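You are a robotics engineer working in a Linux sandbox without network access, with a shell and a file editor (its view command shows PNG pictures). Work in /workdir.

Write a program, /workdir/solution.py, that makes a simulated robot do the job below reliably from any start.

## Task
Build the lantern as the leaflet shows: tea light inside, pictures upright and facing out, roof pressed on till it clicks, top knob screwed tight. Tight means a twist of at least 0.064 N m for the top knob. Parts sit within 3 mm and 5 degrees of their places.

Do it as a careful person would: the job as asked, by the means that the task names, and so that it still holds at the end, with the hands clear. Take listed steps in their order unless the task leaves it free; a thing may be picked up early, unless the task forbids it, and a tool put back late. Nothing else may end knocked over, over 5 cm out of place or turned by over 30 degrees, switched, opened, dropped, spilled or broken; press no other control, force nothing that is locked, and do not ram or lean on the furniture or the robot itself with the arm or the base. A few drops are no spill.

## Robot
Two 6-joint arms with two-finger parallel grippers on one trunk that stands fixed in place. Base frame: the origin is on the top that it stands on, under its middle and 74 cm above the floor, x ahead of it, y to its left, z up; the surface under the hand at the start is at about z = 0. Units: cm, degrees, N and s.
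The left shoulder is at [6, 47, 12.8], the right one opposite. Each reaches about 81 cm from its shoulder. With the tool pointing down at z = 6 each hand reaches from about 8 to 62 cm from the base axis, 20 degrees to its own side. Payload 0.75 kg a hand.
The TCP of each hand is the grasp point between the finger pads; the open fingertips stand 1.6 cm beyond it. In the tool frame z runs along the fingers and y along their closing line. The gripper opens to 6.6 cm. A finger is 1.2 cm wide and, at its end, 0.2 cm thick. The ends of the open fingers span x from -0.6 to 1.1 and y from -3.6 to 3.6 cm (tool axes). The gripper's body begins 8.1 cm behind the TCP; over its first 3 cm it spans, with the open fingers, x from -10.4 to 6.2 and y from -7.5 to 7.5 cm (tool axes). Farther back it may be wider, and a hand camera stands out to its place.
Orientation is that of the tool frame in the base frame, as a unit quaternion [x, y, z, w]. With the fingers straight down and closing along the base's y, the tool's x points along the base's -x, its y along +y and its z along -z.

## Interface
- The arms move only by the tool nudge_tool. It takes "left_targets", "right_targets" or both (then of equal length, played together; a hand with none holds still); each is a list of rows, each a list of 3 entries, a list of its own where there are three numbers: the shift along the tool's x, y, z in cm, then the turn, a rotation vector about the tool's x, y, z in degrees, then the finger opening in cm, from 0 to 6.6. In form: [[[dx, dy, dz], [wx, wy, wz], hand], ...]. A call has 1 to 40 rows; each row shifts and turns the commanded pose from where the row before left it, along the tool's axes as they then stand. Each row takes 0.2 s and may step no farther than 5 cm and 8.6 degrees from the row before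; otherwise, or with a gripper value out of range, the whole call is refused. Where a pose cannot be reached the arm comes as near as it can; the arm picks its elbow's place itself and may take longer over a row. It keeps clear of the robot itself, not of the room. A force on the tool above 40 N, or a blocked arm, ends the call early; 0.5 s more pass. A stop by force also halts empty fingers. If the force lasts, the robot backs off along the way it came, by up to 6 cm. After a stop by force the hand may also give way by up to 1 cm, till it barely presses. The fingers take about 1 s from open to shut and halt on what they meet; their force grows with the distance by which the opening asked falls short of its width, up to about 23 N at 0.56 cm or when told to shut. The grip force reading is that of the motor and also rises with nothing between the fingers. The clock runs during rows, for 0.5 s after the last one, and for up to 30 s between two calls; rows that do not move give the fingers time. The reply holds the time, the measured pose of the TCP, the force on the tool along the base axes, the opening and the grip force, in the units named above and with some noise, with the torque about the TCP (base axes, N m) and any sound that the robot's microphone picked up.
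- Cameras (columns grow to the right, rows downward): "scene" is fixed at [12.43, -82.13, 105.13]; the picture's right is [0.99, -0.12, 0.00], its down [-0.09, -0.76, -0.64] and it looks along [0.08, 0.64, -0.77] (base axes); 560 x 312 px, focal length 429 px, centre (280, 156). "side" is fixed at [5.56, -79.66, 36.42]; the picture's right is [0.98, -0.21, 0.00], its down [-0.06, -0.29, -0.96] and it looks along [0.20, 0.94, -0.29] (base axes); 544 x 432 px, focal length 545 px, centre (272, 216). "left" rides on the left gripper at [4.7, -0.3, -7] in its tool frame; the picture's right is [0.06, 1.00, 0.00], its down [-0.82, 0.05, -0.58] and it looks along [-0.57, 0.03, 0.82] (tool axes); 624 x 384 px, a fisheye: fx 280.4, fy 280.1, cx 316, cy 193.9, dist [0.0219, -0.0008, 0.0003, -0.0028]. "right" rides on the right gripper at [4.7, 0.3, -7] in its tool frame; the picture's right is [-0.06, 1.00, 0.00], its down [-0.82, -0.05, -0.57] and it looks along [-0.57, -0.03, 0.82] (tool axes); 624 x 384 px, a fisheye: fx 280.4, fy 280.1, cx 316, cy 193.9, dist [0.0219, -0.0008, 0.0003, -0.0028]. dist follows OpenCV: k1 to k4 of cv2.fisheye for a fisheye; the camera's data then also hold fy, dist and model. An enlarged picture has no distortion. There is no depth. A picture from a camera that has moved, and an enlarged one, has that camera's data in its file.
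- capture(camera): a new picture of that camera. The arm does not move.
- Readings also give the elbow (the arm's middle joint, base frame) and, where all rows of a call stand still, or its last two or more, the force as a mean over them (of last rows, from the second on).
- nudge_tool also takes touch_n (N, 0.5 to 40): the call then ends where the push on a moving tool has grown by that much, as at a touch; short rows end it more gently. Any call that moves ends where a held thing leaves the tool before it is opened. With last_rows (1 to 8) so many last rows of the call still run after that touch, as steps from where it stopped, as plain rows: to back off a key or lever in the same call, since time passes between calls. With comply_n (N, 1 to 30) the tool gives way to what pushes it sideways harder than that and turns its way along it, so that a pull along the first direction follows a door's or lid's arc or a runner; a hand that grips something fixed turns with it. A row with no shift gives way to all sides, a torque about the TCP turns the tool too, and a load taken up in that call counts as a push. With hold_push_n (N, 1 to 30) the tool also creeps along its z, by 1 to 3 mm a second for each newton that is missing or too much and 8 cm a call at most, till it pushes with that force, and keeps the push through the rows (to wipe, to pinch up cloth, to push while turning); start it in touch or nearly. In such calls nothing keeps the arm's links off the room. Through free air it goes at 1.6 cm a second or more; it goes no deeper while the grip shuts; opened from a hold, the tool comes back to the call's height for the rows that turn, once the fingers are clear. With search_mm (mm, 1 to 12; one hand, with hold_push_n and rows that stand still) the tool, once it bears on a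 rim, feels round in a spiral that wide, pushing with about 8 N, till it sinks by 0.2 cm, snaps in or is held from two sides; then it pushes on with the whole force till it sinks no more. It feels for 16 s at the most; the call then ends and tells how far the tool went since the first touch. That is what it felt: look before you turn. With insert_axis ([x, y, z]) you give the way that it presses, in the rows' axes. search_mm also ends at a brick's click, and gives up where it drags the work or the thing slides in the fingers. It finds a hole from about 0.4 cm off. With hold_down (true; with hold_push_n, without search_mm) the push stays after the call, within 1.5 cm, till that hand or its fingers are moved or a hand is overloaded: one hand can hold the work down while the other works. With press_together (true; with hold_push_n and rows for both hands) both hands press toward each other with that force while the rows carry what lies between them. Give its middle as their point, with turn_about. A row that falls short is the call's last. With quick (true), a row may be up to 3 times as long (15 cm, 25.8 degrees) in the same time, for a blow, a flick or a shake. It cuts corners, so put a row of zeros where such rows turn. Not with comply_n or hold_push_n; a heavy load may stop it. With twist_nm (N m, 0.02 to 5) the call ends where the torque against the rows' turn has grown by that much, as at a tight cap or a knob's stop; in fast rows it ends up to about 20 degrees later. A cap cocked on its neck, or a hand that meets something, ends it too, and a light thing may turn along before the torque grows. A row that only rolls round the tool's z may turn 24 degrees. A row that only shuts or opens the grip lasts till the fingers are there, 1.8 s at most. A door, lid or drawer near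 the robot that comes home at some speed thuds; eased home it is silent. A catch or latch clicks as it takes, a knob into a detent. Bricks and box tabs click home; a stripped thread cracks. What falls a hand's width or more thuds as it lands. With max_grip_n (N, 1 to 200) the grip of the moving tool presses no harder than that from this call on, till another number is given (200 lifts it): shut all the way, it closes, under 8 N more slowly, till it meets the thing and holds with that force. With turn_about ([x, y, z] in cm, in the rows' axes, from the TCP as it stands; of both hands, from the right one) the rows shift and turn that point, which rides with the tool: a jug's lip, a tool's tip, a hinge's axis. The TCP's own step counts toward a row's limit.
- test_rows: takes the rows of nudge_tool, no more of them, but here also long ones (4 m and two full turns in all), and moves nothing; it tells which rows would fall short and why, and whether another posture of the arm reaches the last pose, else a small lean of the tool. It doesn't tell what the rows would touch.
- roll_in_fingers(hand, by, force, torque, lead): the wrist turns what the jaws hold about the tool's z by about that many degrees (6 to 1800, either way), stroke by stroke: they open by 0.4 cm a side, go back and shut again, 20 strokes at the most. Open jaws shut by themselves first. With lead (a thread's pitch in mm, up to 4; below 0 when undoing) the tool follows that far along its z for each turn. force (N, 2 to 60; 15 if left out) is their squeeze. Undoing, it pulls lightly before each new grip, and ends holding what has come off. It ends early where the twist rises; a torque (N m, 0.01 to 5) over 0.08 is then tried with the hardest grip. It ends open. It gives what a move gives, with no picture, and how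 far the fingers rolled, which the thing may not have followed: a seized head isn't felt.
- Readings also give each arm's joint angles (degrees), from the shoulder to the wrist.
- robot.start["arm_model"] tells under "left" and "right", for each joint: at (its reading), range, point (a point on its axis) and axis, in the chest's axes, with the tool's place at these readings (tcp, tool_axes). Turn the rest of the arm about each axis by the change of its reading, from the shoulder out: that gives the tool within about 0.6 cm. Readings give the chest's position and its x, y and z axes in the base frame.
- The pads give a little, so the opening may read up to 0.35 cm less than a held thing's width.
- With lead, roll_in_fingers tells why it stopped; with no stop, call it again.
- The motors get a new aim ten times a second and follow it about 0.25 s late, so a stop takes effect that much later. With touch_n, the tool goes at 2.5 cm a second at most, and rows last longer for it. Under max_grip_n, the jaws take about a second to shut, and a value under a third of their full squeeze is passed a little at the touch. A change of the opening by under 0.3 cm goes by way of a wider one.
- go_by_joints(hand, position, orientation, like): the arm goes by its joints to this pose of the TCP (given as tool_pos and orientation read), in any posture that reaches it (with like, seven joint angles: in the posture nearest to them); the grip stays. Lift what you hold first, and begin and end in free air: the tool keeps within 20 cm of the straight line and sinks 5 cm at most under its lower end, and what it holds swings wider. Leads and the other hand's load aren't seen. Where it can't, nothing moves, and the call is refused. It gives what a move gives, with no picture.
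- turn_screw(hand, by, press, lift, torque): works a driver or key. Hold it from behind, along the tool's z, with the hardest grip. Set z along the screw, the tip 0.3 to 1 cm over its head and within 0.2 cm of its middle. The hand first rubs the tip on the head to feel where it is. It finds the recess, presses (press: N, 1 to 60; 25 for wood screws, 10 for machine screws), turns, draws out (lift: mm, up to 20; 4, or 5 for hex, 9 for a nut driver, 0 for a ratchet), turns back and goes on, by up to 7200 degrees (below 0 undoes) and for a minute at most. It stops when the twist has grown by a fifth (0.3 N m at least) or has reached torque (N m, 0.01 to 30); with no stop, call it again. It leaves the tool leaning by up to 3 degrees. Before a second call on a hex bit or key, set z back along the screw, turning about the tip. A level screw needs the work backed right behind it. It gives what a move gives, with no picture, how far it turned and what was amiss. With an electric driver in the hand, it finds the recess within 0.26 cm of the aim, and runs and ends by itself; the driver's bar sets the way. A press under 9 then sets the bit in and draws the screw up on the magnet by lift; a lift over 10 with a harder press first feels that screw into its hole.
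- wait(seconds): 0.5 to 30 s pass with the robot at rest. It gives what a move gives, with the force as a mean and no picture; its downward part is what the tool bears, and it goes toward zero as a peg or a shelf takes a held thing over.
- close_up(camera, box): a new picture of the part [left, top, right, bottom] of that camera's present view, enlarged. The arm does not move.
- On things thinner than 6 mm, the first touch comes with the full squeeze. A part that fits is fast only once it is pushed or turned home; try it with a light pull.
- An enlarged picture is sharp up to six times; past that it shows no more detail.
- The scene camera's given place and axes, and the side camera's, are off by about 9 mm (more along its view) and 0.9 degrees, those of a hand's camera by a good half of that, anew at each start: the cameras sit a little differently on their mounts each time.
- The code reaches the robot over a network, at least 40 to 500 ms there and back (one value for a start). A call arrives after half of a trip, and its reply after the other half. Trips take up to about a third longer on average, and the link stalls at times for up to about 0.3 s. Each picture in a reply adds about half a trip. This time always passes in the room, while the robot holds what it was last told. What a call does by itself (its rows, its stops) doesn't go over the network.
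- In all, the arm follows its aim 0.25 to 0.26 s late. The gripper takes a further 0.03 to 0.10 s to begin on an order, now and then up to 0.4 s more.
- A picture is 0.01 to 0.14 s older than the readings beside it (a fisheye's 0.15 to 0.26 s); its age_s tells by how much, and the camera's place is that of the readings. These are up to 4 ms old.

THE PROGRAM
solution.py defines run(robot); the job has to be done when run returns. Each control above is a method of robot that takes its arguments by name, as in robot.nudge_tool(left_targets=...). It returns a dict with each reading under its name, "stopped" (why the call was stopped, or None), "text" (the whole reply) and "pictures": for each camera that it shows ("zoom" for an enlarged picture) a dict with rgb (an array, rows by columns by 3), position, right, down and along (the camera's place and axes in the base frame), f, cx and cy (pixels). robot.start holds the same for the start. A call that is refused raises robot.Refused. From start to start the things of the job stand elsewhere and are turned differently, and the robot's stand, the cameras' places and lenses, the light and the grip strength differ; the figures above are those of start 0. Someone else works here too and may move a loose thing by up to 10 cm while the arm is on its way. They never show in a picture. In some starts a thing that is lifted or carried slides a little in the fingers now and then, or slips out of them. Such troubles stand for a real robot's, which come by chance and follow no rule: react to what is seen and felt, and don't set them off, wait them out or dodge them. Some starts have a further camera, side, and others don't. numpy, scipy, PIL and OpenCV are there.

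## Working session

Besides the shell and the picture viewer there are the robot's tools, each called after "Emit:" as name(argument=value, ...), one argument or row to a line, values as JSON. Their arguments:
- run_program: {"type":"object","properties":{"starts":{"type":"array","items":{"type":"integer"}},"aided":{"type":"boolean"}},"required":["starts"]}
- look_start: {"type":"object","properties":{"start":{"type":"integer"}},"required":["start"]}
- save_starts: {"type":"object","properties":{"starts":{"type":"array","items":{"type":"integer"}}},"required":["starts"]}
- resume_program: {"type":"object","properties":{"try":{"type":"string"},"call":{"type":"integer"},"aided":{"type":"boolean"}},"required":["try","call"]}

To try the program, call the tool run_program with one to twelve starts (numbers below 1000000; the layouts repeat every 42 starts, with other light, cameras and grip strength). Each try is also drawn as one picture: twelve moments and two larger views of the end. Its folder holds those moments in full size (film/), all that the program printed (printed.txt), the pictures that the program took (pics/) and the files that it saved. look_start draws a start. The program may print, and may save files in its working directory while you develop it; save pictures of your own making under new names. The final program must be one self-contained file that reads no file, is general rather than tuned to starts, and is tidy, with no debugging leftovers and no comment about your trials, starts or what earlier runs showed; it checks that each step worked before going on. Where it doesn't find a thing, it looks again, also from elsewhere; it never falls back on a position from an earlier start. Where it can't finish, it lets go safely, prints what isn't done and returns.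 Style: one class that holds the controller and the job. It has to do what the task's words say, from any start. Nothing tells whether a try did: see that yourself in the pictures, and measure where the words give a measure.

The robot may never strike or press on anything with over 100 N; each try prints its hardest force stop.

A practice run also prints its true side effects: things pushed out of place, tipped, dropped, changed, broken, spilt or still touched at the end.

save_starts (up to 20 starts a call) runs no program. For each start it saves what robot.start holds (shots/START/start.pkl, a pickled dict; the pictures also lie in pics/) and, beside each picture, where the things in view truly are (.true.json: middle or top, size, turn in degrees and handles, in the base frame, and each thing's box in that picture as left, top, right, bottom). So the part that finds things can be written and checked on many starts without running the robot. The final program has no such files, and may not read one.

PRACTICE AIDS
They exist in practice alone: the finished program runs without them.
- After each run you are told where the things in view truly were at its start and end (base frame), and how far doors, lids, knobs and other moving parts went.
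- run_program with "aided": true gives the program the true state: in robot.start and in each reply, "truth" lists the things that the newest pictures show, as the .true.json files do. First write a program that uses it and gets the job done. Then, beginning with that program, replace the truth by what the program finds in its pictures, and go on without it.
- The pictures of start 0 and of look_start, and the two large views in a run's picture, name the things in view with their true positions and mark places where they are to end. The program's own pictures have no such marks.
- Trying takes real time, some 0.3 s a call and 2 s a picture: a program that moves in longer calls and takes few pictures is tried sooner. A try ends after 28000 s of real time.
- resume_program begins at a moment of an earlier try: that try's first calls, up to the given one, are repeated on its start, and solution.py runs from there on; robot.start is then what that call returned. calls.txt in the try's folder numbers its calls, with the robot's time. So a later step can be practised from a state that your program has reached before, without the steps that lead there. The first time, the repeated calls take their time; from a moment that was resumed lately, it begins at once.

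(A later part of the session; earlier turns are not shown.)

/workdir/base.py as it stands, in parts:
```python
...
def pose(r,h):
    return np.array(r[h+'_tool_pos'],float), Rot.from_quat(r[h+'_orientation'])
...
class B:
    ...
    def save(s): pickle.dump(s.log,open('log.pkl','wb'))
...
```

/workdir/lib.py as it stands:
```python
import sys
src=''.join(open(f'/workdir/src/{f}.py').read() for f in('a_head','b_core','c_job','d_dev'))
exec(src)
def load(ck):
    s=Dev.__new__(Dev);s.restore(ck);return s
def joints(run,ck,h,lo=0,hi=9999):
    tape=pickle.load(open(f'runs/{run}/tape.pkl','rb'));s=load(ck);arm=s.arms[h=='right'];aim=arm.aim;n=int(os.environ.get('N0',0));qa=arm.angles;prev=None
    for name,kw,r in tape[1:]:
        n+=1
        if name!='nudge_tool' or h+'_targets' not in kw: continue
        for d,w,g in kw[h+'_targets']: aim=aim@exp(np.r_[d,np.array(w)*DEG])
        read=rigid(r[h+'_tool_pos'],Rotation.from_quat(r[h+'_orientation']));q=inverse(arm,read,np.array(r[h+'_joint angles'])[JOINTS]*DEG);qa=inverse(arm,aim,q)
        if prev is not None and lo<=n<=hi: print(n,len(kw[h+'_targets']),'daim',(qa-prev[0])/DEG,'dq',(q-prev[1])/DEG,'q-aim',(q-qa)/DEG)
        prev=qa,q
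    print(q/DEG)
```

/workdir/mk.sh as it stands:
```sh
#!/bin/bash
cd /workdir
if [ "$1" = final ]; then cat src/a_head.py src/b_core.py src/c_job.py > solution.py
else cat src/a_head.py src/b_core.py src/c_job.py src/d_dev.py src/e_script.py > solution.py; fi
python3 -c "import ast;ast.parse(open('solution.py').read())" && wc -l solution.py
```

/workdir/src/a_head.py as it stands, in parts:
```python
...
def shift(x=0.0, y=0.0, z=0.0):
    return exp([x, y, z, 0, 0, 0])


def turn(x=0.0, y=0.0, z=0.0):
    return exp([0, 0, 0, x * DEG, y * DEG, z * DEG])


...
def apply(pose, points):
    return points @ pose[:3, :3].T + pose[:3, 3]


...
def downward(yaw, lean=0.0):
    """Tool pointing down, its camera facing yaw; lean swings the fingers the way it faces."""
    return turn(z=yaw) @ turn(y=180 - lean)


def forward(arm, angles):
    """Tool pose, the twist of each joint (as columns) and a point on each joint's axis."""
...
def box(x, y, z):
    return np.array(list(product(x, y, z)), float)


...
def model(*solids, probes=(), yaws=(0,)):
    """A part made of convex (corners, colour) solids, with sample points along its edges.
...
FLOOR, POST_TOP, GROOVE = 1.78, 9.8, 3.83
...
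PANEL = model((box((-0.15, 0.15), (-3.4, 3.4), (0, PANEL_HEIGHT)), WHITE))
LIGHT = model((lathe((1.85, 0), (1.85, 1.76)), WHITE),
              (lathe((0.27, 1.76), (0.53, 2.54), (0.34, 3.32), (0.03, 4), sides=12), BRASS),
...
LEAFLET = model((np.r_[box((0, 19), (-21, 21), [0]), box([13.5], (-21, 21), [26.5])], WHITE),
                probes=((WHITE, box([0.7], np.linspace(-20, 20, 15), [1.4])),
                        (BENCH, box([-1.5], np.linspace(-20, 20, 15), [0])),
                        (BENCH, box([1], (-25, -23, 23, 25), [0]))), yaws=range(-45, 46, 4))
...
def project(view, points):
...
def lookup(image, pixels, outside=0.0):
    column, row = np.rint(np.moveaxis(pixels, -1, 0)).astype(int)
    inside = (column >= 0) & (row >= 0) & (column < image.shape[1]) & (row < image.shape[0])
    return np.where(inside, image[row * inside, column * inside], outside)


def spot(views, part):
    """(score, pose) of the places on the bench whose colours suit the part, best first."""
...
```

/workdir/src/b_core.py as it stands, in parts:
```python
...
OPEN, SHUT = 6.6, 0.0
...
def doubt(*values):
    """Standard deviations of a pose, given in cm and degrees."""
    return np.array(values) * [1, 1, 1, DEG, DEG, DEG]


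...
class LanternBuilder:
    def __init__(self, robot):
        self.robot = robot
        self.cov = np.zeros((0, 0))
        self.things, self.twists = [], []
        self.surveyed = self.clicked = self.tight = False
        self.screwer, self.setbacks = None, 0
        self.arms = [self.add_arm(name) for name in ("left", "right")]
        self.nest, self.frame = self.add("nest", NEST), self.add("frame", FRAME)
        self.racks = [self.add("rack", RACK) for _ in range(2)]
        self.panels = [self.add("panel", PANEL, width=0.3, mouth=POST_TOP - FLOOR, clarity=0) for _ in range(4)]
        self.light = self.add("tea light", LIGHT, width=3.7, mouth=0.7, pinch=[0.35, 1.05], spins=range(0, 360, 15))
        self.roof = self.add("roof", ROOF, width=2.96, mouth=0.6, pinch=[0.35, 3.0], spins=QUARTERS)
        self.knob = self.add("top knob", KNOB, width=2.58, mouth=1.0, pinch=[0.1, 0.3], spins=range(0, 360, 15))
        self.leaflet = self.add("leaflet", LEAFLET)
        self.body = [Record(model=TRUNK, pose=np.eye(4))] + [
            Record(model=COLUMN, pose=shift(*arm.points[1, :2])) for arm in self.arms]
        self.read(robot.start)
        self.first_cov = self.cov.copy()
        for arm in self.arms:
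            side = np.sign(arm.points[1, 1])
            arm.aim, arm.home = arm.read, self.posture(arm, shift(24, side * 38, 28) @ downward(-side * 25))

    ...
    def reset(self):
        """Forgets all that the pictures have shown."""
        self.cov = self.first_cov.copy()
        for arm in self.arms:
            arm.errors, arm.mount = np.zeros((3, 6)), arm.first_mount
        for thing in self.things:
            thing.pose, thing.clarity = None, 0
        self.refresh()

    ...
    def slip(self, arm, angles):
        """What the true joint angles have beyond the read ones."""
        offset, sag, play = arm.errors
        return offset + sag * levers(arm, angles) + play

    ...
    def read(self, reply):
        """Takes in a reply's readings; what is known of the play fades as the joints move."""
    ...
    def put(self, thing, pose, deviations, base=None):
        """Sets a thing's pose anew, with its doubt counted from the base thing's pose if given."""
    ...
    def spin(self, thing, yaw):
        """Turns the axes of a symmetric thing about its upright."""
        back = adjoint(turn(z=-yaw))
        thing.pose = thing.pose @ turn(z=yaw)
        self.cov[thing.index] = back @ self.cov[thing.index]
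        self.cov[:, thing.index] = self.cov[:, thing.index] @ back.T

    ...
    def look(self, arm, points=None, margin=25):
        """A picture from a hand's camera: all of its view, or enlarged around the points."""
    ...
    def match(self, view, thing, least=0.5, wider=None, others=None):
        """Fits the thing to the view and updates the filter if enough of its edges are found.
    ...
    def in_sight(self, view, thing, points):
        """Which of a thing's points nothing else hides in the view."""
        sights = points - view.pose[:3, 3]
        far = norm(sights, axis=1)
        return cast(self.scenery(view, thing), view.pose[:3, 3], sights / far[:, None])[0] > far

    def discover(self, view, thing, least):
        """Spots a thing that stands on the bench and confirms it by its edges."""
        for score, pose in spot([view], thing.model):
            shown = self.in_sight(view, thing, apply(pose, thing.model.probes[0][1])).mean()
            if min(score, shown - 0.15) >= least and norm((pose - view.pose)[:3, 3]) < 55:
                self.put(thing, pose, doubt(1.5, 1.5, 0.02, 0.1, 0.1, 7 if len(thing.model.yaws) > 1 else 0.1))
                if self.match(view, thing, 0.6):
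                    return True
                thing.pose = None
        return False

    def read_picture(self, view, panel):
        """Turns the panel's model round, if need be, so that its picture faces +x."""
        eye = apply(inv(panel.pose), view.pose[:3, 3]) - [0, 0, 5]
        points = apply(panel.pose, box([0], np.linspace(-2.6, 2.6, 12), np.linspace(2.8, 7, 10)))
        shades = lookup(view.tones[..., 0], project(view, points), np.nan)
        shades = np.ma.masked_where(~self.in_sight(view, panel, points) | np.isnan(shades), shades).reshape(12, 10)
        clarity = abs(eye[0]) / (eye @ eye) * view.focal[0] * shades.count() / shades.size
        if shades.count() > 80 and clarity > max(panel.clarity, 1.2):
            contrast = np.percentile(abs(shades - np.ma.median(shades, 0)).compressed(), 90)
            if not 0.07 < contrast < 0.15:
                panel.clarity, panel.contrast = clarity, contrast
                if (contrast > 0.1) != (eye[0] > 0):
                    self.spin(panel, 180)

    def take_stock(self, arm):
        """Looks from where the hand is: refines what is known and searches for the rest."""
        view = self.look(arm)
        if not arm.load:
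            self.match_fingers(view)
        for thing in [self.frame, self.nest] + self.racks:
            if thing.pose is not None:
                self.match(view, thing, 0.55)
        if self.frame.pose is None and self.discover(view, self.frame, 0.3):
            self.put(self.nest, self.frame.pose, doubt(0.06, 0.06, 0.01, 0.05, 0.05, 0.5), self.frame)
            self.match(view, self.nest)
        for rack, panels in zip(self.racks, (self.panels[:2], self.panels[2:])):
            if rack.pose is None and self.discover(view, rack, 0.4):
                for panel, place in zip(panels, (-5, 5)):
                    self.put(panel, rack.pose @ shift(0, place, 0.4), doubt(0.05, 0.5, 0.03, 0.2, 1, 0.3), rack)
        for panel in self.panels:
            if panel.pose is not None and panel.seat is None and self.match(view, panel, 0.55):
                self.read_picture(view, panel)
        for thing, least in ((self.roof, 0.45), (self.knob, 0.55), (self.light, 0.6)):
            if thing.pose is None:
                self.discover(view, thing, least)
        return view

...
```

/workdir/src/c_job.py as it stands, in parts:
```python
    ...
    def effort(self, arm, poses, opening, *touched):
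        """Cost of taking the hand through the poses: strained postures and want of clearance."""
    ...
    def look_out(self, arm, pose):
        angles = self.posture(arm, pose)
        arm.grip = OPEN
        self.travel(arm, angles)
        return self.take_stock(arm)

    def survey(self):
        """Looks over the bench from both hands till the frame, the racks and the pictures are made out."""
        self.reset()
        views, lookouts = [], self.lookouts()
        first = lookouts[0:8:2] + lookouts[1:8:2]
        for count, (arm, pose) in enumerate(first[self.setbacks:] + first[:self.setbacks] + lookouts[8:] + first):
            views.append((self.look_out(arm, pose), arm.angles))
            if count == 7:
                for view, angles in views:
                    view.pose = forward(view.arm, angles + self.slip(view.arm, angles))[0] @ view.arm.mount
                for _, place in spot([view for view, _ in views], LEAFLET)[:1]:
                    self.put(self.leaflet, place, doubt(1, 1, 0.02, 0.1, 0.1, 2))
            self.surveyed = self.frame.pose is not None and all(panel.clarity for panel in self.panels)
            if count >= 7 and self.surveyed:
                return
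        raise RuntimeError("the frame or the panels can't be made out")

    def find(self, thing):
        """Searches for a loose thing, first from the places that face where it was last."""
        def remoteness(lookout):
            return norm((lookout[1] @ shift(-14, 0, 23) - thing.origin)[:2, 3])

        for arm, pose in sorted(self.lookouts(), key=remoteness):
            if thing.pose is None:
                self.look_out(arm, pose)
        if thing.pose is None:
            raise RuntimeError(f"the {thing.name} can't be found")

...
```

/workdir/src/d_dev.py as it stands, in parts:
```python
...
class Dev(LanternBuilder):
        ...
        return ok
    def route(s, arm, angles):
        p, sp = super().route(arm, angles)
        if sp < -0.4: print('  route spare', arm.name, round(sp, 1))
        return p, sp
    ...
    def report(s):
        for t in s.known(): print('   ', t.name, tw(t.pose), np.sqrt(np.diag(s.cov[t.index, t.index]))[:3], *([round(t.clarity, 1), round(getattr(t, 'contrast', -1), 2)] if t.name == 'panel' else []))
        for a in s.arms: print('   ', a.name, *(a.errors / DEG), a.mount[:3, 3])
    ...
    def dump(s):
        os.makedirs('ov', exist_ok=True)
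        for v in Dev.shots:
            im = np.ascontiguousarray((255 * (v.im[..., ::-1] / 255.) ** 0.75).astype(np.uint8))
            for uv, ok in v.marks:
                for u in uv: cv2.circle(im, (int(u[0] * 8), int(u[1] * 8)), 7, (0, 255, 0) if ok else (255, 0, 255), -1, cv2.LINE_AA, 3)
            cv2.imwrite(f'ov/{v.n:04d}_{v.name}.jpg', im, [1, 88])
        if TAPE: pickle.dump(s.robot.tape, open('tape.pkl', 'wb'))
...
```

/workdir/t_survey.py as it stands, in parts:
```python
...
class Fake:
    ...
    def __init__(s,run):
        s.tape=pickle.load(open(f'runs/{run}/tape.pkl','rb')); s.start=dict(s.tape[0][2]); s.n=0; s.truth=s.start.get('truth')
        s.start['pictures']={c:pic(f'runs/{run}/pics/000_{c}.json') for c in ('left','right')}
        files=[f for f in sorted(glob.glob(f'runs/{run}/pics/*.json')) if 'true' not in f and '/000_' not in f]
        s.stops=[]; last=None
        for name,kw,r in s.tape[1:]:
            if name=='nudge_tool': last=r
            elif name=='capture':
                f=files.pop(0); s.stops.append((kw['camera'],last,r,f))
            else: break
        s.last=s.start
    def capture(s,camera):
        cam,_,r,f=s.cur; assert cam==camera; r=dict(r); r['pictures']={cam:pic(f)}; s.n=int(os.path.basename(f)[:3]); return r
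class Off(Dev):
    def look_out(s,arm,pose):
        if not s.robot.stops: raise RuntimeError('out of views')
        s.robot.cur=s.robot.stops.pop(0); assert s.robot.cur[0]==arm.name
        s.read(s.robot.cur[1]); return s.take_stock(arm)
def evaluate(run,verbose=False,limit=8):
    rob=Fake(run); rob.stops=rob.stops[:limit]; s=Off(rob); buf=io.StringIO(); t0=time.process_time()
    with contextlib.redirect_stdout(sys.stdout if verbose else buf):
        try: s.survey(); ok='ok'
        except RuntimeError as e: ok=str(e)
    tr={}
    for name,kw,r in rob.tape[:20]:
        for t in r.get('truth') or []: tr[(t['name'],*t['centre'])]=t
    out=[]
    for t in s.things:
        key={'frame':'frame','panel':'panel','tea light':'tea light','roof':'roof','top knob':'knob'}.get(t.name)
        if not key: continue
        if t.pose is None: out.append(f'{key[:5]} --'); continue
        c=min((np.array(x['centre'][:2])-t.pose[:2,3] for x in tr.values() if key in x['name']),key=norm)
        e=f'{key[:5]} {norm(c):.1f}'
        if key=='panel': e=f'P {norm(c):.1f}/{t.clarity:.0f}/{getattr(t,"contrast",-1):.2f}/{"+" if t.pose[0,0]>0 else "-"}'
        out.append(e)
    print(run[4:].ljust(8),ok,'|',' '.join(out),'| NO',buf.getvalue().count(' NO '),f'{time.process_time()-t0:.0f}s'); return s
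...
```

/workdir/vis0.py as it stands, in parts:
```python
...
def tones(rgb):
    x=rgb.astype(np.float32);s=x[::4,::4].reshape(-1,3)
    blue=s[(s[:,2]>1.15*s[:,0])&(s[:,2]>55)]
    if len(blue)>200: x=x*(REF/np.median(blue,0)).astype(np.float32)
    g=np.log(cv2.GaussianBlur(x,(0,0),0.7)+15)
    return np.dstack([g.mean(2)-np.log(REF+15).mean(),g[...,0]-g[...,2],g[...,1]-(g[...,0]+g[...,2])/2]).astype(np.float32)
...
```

```bash
cd /workdir && cat > t_pic.py <<'E'
exec(open('t_survey.py').read().split("if __name__")[0])
tiles=[]; data=[]
def rp(s,view,panel):
    eye = apply(inv(panel.pose), view.pose[:3, 3]) - [0, 0, 5]
    g=box([0], np.linspace(-3.4, 3.4, 68), np.linspace(7.9, 0, 79))
    P=apply(panel.pose,g); px=project(view,P).astype(np.float32).reshape(68,79,2).transpose(1,0,2)
    im=cv2.remap(np.clip(view.smooth,0,255).astype(np.uint8),px[...,0].copy(),px[...,1].copy(),cv2.INTER_LINEAR)
    tone=cv2.remap(view.tones,px[...,0].copy(),px[...,1].copy(),cv2.INTER_LINEAR,borderValue=(np.nan,)*3)
    vis=s.in_sight(view,panel,P).reshape(68,79).T
    clarity = abs(eye[0]) / (eye @ eye) * view.focal[0]
    pictured=view.pose[0,3]<panel.pose[0,3]
    data.append((run,clarity,pictured,tone,vis,im))
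    LanternBuilder.read_picture(s,view,panel)
Off.read_picture=rp
for run in sys.argv[1:]:
    run=os.path.basename(run); evaluate(run,limit=8)
pickle.dump(data,open('tmp/faces.pkl','wb'))
E
python3 t_pic.py runs/030_* runs/027_* > /dev/null; cat > tmp/f.py <<'E'
import pickle,numpy as np,cv2
from PIL import Image
D=pickle.load(open('tmp/faces.pkl','rb'))
def stat(tone,vis):
    t=tone[9:52:4,8:61:4,0]; m=~vis[9:52:4,8:61:4]|np.isnan(t)
    t=np.ma.masked_where(m,t)
    if t.count()<0.66*t.size: return None
    return np.percentile(abs(t-np.ma.median(t,1)[:,None]).compressed(),90)
rows=[(stat(t,v),c,p,r,im,v) for r,c,p,t,v,im in D if c>1.2]
rows=[r for r in rows if r[0] is not None]
for p in (False,True): print(p,sum(r[2]==p for r in rows),np.percentile([r[0] for r in rows if r[2]==p],(0,5,25,50,75,95,100)).round(2))
def tile(r):
    im=r[4].copy(); im[~r[5]]//=2; im[~r[5],2]+=100; im=cv2.resize(im,None,fx=1.3,fy=1.3); cv2.putText(im,f'{r[0]:.2f} {r[1]:.1f}',(2,98),0,0.4,(255,255,0)); return im
a=sorted([r for r in rows if not r[2]],key=lambda r:-r[0])[:12]; b=sorted([r for r in rows if r[2]],key=lambda r:r[0])[:12]
Image.fromarray(np.vstack([np.hstack([tile(r) for r in x]) for x in (a,b)])).save('tmp/pics.png')
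E
python3 tmp/f.py
```

```text
False 32 [0.02 0.02 0.03 0.04 0.05 0.08 0.14]
True 81 [0.08 0.1  0.21 0.26 0.31 0.44 0.52]
```

View /workdir/tmp/pics.png

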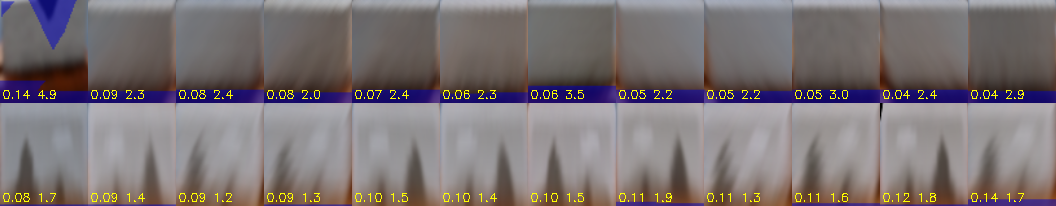

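```bash
cd /workdir && cat > tmp/f.py <<'E'
import pickle,numpy as np,cv2
from PIL import Image
D=pickle.load(open('tmp/faces.pkl','rb'))
y,z=np.meshgrid(np.linspace(-1,1,14),np.linspace(-1,1,11)); A=np.c_[np.ones(y.size),y.ravel(),z.ravel(),z.ravel()**2,(y*z).ravel()]
def stat(tone,vis):
    t=tone[9:52:4,8:61:4].reshape(-1,3); ok=vis[9:52:4,8:61:4].ravel()&np.isfinite(t[:,0])
    if ok.mean()<0.66: return None
    t=t[ok]; r=t-A[ok]@np.linalg.lstsq(A[ok],t,rcond=None)[0]
    return np.percentile(abs(r[:,0]),85), np.percentile(abs(t[:,1]-np.median(t[:,1])),95)
rows=[(stat(t,v),c,p,r,im,v) for r,c,p,t,v,im in D if c>1.0]
rows=[r for r in rows if r[0] is not None]
for p in (False,True):
    x=np.array([r[0] for r in rows if r[2]==p]); print(p,len(x)); print(np.percentile(x,(0,5,25,50,75,95,100),axis=0).T.round(3))
print(sorted([(round(r[0][0],3),round(r[0][1],2),round(r[1],1)) for r in rows if not r[2]])[-6:])
print(sorted([(round(r[0][0],3),round(r[0][1],2),round(r[1],1)) for r in rows if r[2]])[:8])
E
python3 tmp/f.py | sed 's/np.float..//g'
```

```text
False 32
[[0.012 0.014 0.02  0.028 0.034 0.046 0.098]
 [0.022 0.029 0.04  0.053 0.073 0.102 0.105]]
True 83
[[0.052 0.07  0.165 0.2   0.226 0.259 0.317]
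 [0.037 0.04  0.101 0.126 0.145 0.156 0.167]]
[((0.035), (0.1), (2.3)), ((0.039), (0.1), (2.0)), ((0.042), (0.09), (1.3)), ((0.045), (0.1), (1.5)), ((0.048), (0.05), (1.4)), ((0.098), (0.09), (4.9))]
[((0.052), (0.04), (1.0)), ((0.059), (0.04), (1.2)), ((0.067), (0.04), (1.3)), ((0.068), (0.04), (1.2)), ((0.069), (0.04), (1.4)), ((0.079), (0.05), (1.4)), ((0.08), (0.06), (1.5)), ((0.081), (0.06), (1.5))]
```

```bash
cd /workdir && python3 - <<'E'
def sub(s,a,b):
    assert s.count(a)==1,(s.count(a),a); return s.replace(a,b)
p='src/b_core.py'; s=open(p).read()
old=s[s.index("    def read_picture"):s.index("    def take_stock")]
new='''    def read_picture(self, view, panel):
        """Looks closely at the panel's near face, if it shows, for more than smooth shading.

        The evidence adds up over the views, and the model is turned so that the picture faces +x.
        """
        eye = apply(inv(panel.pose), view.pose[:3, 3]) - [0, 0, 5]
        if abs(eye[0]) < 0.15 * norm(eye) or self.in_sight(view, panel, apply(panel.pose, FACE)).mean() < 0.7:
            return
        view = self.look(view.arm, apply(panel.pose, PANEL.corners))
        found = self.match(view, panel, 0.6)
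        points = apply(panel.pose, FACE)
        shades = lookup(view.tones[..., 0], project(view, points), np.nan)
        clear = self.in_sight(view, panel, points) & np.isfinite(shades)
        if found and clear.mean() > 0.65:
            _, y, z = FACE[clear].T
            smooth = np.c_[np.ones_like(y), y, z, y * z, z * z]
            detail = shades[clear] - smooth @ np.linalg.lstsq(smooth, shades[clear], rcond=None)[0]
            panel.contrast = np.percentile(abs(detail), 85)
            panel.evidence += np.sign(eye[0]) * np.clip((panel.contrast - 0.1) / 0.05, -1, 1)
            if panel.evidence < 0:
                panel.evidence *= -1
                self.spin(panel, 180)

'''
s=s.replace(old,new)
s=sub(s,"""            if panel.pose is not None and panel.seat is None and self.match(view, panel, 0.55):
                self.read_picture(view, panel)
""","""            if panel.pose is not None and panel.seat is None and self.match(view, panel, 0.55):
                if not self.surveyed and panel.evidence < 1.8:
                    self.read_picture(view, panel)
""")
s=sub(s,"mouth=POST_TOP - FLOOR, clarity=0)","mouth=POST_TOP - FLOOR)")
s=sub(s,"thing.pose, thing.clarity = None, 0","thing.pose, thing.evidence = None, 0.0")
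open(p,'w').write(s)
p='src/a_head.py'; s=open(p).read()
s=sub(s,"LIGHT = model(","FACE = box([0], np.linspace(-2.6, 2.6, 14), np.linspace(2.8, 7, 11))\nLIGHT = model(")
open(p,'w').write(s)
p='src/c_job.py'; s=open(p).read()
s=sub(s,"""            self.surveyed = self.frame.pose is not None and all(panel.clarity for panel in self.panels)
            if count >= 7 and self.surveyed:
                return
""","""            if count >= 7 and self.frame.pose is not None and all(panel.evidence > 0.8 for panel in self.panels):
                self.surveyed = True
                return
""")
open(p,'w').write(s)
p='src/d_dev.py'; s=open(p).read()
s=sub(s,"round(t.clarity, 1)","round(t.evidence, 1)")
s=sub(s,"    def route(s, arm, angles):","""    def read_picture(s, view, panel):
        panel.contrast = -1; super().read_picture(view, panel)
        if panel.contrast >= 0: print('   PIC', panel.pose[:2, 3], 'near side' if view.pose[0, 3] < panel.pose[0, 3] else 'far side', round(panel.contrast, 3), round(panel.evidence, 1), '+' if panel.pose[0, 0] > 0 else '-')
    def route(s, arm, angles):""")
open(p,'w').write(s)
s=open('t_survey.py').read()
s=s.replace("t.clarity:.0f","t.evidence:.0f").replace("class Off(Dev):\n","class Off(Dev):\n    def look(s,arm,points=None,margin=0):\n        if points is None: s.v=super().look(arm)\n        return s.v\n")
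s=s.replace("            else: break\n","            elif name=='close_up': files.pop(0)\n")
open('t_survey.py','w').write(s)
E
./mk.sh && python3 t_survey.py runs/030_start{11,9,4,14} | cut -c1-150
```

```text
1488 solution.py
start11  out of views | frame 0.2 P 0.4/1/-1.00/- P 0.6/2/0.17/- P 0.2/0/-1.00/+ P 0.0/1/0.06/- tea l 0.3 roof 0.3 knob 0.1 | NO 9 9s
start9   out of views | frame 0.6 P 0.6/0/-1.00/+ P 0.6/1/-1.00/- P 0.6/0/-1.00/+ P 0.6/0/-1.00/+ tea l 0.8 roof 0.5 knob 0.5 | NO 6 9s
start4   out of views | frame 0.8 P 0.7/0/-1.00/+ P 0.7/1/0.27/- P 1.0/2/0.24/- P 0.9/1/-1.00/- tea l 1.0 roof 0.6 knob 0.8 | NO 3 8s
start14  out of views | frame 0.2 P 0.2/2/0.23/- P 0.2/1/-1.00/- P 0.1/0/-1.00/+ P 0.2/0/-1.00/+ tea l 0.2 roof 0.2 knob 0.4 | NO 3 8s
```

```bash
cd /workdir && V=1 python3 t_survey.py runs/030_start9 | cut -c1-130 | grep -v fingers | head -48
```

```text
   m[2] l f280 frame     ok sup 0.82 n 439 chi 2 [ 0.18 -0.05 -0.35  0.52 -2.16 -1.42]
   m[2] l f280 nest      ok sup 0.93 n 100 chi 2 [ 0.01 -0.02 -0.01 -0.08 -0.58  0.09]
   m[2] l f280 rack      ok sup 0.73 n 149 chi 2 [ 0.81 -0.25  0.17  0.38 -0.19 -0.34]
   m[2] l f280 panel     ok sup 0.92 n 32 chi 0 [ 0.02  0.03  0.   -0.13  0.38  0.07]
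   m[2] l f280 panel     ok sup 0.95 n 22 chi 0 [ 0.02  0.1   0.01 -0.01  0.11 -0.07]
   m[2] l f280 panel     ok sup 0.95 n 22 chi 0 [ 0.01  0.    0.01 -0.01 -0.03 -0.03]
   PIC [23.92 29.66] near side 0.202 1.0 -
   m[2] l f280 roof      ok sup 0.91 n 106 chi 2 [-0.3   0.53  0.07  0.15 -0.24 -4.09]
   m[2] l f280 top knob  ok sup 0.95 n 215 chi 0 [-0.32  0.39 -0.    0.04  0.07  0.17]
   m[2] l f280 tea light NO sup 0.21 n 176 chi 1 [ 1.37 -0.25  0.01 -0.11  0.02  0.16]
   m[5] l f280 frame     ok sup 0.79 n 529 chi 2 [ 0.16 -0.24  0.09 -0.77 -0.27 -0.59]
   m[5] l f280 nest      ok sup 0.93 n 135 chi 3 [-0.13 -0.02 -0.08 -0.03  0.25 -0.25]
   m[5] l f280 rack      ok sup 0.58 n 42 chi 1 [-0.05  0.07  0.07  0.12 -0.01  0.15]
   m[5] l f280 rack      NO sup 0.42 n 178 chi 1 [-0.64 -0.85  0.06 -0.23  0.03  0.44]
   m[5] l f280 panel     NO sup 0.50 n 28 chi 2 [-0.02  0.07  0.03 -0.11 -0.4   0.24]
   m[5] l f280 tea light ok sup 0.70 n 160 chi 0 [-0.11 -0.22  0.03 -0.19  0.03 -0.06]
   m[8] l f280 frame     ok sup 0.79 n 323 chi 2 [-0.16 -0.51 -0.07 -0.59  0.49  0.47]
   m[8] l f280 nest      ok sup 0.85 n 96 chi 1 [ 0.07  0.15  0.11  0.15 -0.21 -0.19]
   m[8] l f280 rack      ok sup 0.65 n 128 chi 4 [ 0.17  0.19  0.23  0.06 -0.39 -0.12]
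   m[8] l f280 rack      ok sup 0.76 n 74 chi 0 [-0.93 -0.37  0.01 -0.01  0.03 -0.62]
   m[8] l f280 panel     ok sup 0.79 n 58 chi 0 [-0.01  0.02  0.01 -0.03 -0.07 -0.07]
   m[8] l f280 panel     NO sup 0.43 n 16 chi 0 [-0.02  0.02 -0.02  0.1  -0.19  0.04]
   m[8] l f280 panel     ok sup 0.62 n 31 chi 0 [-0.01  0.04 -0.03 -0.06 -0.    0.22]
   m[11] l f280 frame     ok sup 0.96 n 189 chi 2 [ 0.05  0.23 -0.23  0.33  0.59  1.09]
   m[11] l f280 nest      ok sup 0.95 n 87 chi 7 [ 0.17 -0.04  0.03  0.01 -0.21 -0.53]
   m[11] l f280 rack      ok sup 0.65 n 20 chi 5 [ 0.19  0.03  0.22 -0.   -0.25 -0.26]
   m[11] l f280 panel     ok sup 0.99 n 29 chi 1 [ 0.01 -0.03  0.04  0.1   0.06  0.02]
   m[11] l f280 panel     ok sup 0.99 n 38 chi 2 [-0.03  0.09  0.02 -0.19 -0.26 -0.02]
   m[11] l f280 panel     ok sup 0.93 n 39 chi 0 [ 0.    0.01 -0.03 -0.19  0.09  0.17]
   m[11] l f280 panel     ok sup 0.96 n 21 chi 2 [-0.02 -0.1  -0.02  0.04 -0.12 -0.04]
   m[13] r f280 frame     ok sup 0.97 n 23 chi 2 [-0.45  1.43  1.18  1.85 -1.38  0.57]
   m[13] r f280 nest      ok sup 0.98 n 96 chi 9 [ 0.18 -0.03 -0.72 -0.18  0.33 -0.25]
   m[16] r f280 frame     ok sup 0.90 n 568 chi 5 [-0.02 -0.45  0.25 -0.36  1.46  0.19]
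   m[16] r f280 nest      ok sup 0.89 n 165 chi 1 [-0.01 -0.07  0.08 -0.01  0.22 -0.05]
   m[16] r f280 rack      ok sup 0.68 n 45 chi 0 [ 0.03 -0.02 -0.04  0.01  0.01  0.02]
   m[16] r f280 panel     ok sup 0.82 n 53 chi 2 [-0.06  0.   -0.01  0.02 -0.55  0.15]
   m[16] r f280 panel     ok sup 0.95 n 11 chi 1 [ 0.06  0.   -0.03  0.07  0.17  0.17]
   m[19] r f280 frame     ok sup 0.89 n 98 chi 1 [-0.22 -0.18 -0.04 -0.35  0.48 -0.19]
   m[19] r f280 nest      ok sup 0.87 n 58 chi 1 [ 0.11 -0.17  0.04 -0.13 -0.18 -0.13]
   m[22] r f280 frame     ok sup 0.96 n 156 chi 4 [-0.42  0.22  0.13  0.26  1.42 -0.92]
   m[22] r f280 nest      ok sup 0.95 n 92 chi 7 [ 0.14  0.16 -0.02 -0.13 -0.24  0.82]
start9   out of views | frame 0.6 P 0.6/0/-1.00/+ P 0.6/1/-1.00/- P 0.6/0/-1.00/+ P 0.6/0/-1.00/+ tea l 0.8 roof 0.5 knob 0.5 | NO
```

```bash
cd /workdir && python3 - <<'E'
def sub(s,a,b):
    assert s.count(a)==1,(s.count(a),a); return s.replace(a,b)
p='src/b_core.py'; s=open(p).read()
s=sub(s,"apply(pose, thing.model.probes[0][1])).mean()","apply(pose, thing.model.probes[0][1] * [1, 1, 0])).mean()")
open(p,'w').write(s)
E
./mk.sh && python3 t_survey.py runs/030_* runs/027_* | sed -E 's#/-?[0-9]\.[0-9]+/#/#g' | cut -c1-130
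```

```text
1488 solution.py
start10  ok | frame 0.7 P 0.7/2/- P 0.7/1/- P 0.7/2/- P 0.7/2/- tea l 0.7 roof 0.8 knob 0.7 | NO 3 9s
start11  ok | frame 0.3 P 0.3/2/- P 0.4/2/- P 0.1/2/- P 0.2/2/- tea l 0.2 roof 0.3 knob 0.2 | NO 1 9s
start12  ok | frame 0.3 P 0.5/2/- P 0.7/2/- P 0.2/2/- P 0.1/2/- tea l 0.1 roof -- knob 0.2 | NO 1 9s
start13  ok | frame 0.1 P 0.2/2/- P 0.2/1/- P 0.1/2/- P 0.1/2/- tea l 0.2 roof 0.4 knob 0.1 | NO 3 9s
start14  out of views | frame 0.2 P 0.2/2/- P 0.2/1/- P 0.1/0/+ P 0.2/0/+ tea l 0.2 roof 0.2 knob 0.4 | NO 3 8s
start15  ok | frame 0.4 P 0.4/1/- P 0.4/1/- P 0.4/1/- P 0.5/1/- tea l 0.6 roof 0.4 knob 0.5 | NO 2 8s
start3   ok | frame 0.8 P 1.0/2/- P 1.1/1/- P 0.5/1/- P 0.6/1/- tea l 0.6 roof 1.0 knob 0.9 | NO 1 8s
start4   out of views | frame 0.8 P 0.7/0/+ P 0.7/1/- P 1.0/2/- P 0.9/1/- tea l 1.0 roof 0.6 knob 0.8 | NO 3 8s
start6   ok | frame 0.2 P 0.3/2/- P 0.4/2/- P 0.5/2/- P 0.4/2/- tea l 0.3 roof 0.7 knob 0.5 | NO 3 9s
start7   out of views | frame 0.3 P 0.7/1/- P 0.6/1/- P 0.6/1/- P 0.6/1/- tea l 0.4 roof 0.6 knob 0.1 | NO 0 8s
start8   ok | frame 0.3 P 0.3/1/- P 0.3/1/- P 0.4/1/- P 0.3/1/- tea l 0.4 roof 0.3 knob 0.5 | NO 2 8s
start9   ok | frame 0.6 P 0.6/2/- P 0.7/2/- P 0.4/2/- P 0.5/1/- tea l 0.7 roof 0.5 knob 0.5 | NO 5 9s
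start1   out of views | frame 0.8 P 0.4/0/+ P 0.4/2/- P 1.6/2/- P 1.3/2/- tea l 1.0 roof 0.3 knob 1.6 | NO 6 9s
start18  ok | frame 0.6 P 0.6/2/- P 0.7/2/- P 0.5/1/- P 0.5/1/- tea l 0.5 roof 1.1 knob 0.7 | NO 2 10s
start2   ok | frame 0.2 P 0.3/2/- P 0.4/1/- P 0.1/1/- P 0.1/1/- tea l 0.4 roof 0.3 knob 0.3 | NO 1 8s
start5   ok | frame 0.3 P 0.3/2/- P 0.3/2/- P 0.2/2/- P 0.3/2/- tea l 0.3 roof 0.3 knob 0.2 | NO 1 9s
```

```bash
cd /workdir && python3 - <<'E'
p='src/c_job.py'; s=open(p).read()
old=s[s.index("    def survey("):s.index("    def find(")]
new='''    def survey(self):
        """Looks over the bench from both hands till the frame, the racks and the pictures are made out."""
        self.reset()
        lookouts = self.lookouts()[0:8:2] + self.lookouts()[1:8:2]
        shots = [(self.look_out(arm, pose), arm.angles)
                 for arm, pose in lookouts[self.setbacks:] + lookouts[:self.setbacks]]
        for view, angles in shots:
            view.pose = forward(view.arm, angles + self.slip(view.arm, angles))[0] @ view.arm.mount
        for _, place in spot([view for view, _ in shots], LEAFLET)[:1]:
            self.put(self.leaflet, place, doubt(1, 1, 0.02, 0.1, 0.1, 2))
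        for thing in [self.frame] + self.racks:
            self.find(thing)
        for slant, panel in product((0, 25, -25), self.panels):
            if panel.evidence < 0.8:
                poses = [panel.pose @ turn(z=side + slant) @ shift(-12, 0, 22) @ downward(0, 5) for side in (0, 180)]
                self.look_out(*min(product(self.arms, poses), key=lambda way: self.effort(way[0], way[1:], OPEN)))
        if min(panel.evidence for panel in self.panels) < 0.8:
            raise RuntimeError("the panels' pictures can't be made out")
        self.surveyed = True

'''
s=s.replace(old,new).replace('"""Searches for a loose thing, first','"""Searches for a thing, first')
open(p,'w').write(s)
E
./mk.sh && python3 t_survey.py runs/030_start{11,7} | cut -c1-130
```

```text
1491 solution.py
start11  ok | frame 0.3 P 0.3/2/0.02/- P 0.4/2/0.15/- P 0.1/2/0.03/- P 0.2/2/0.04/- tea l 0.2 roof 0.3 knob 0.2 | NO 1 9s
start7   out of views | frame 0.3 P 0.7/1/0.20/- P 0.6/1/-1.00/- P 0.6/1/-1.00/- P 0.6/1/-1.00/- tea l 0.4 roof 0.6 knob 0.1 | NO 
```

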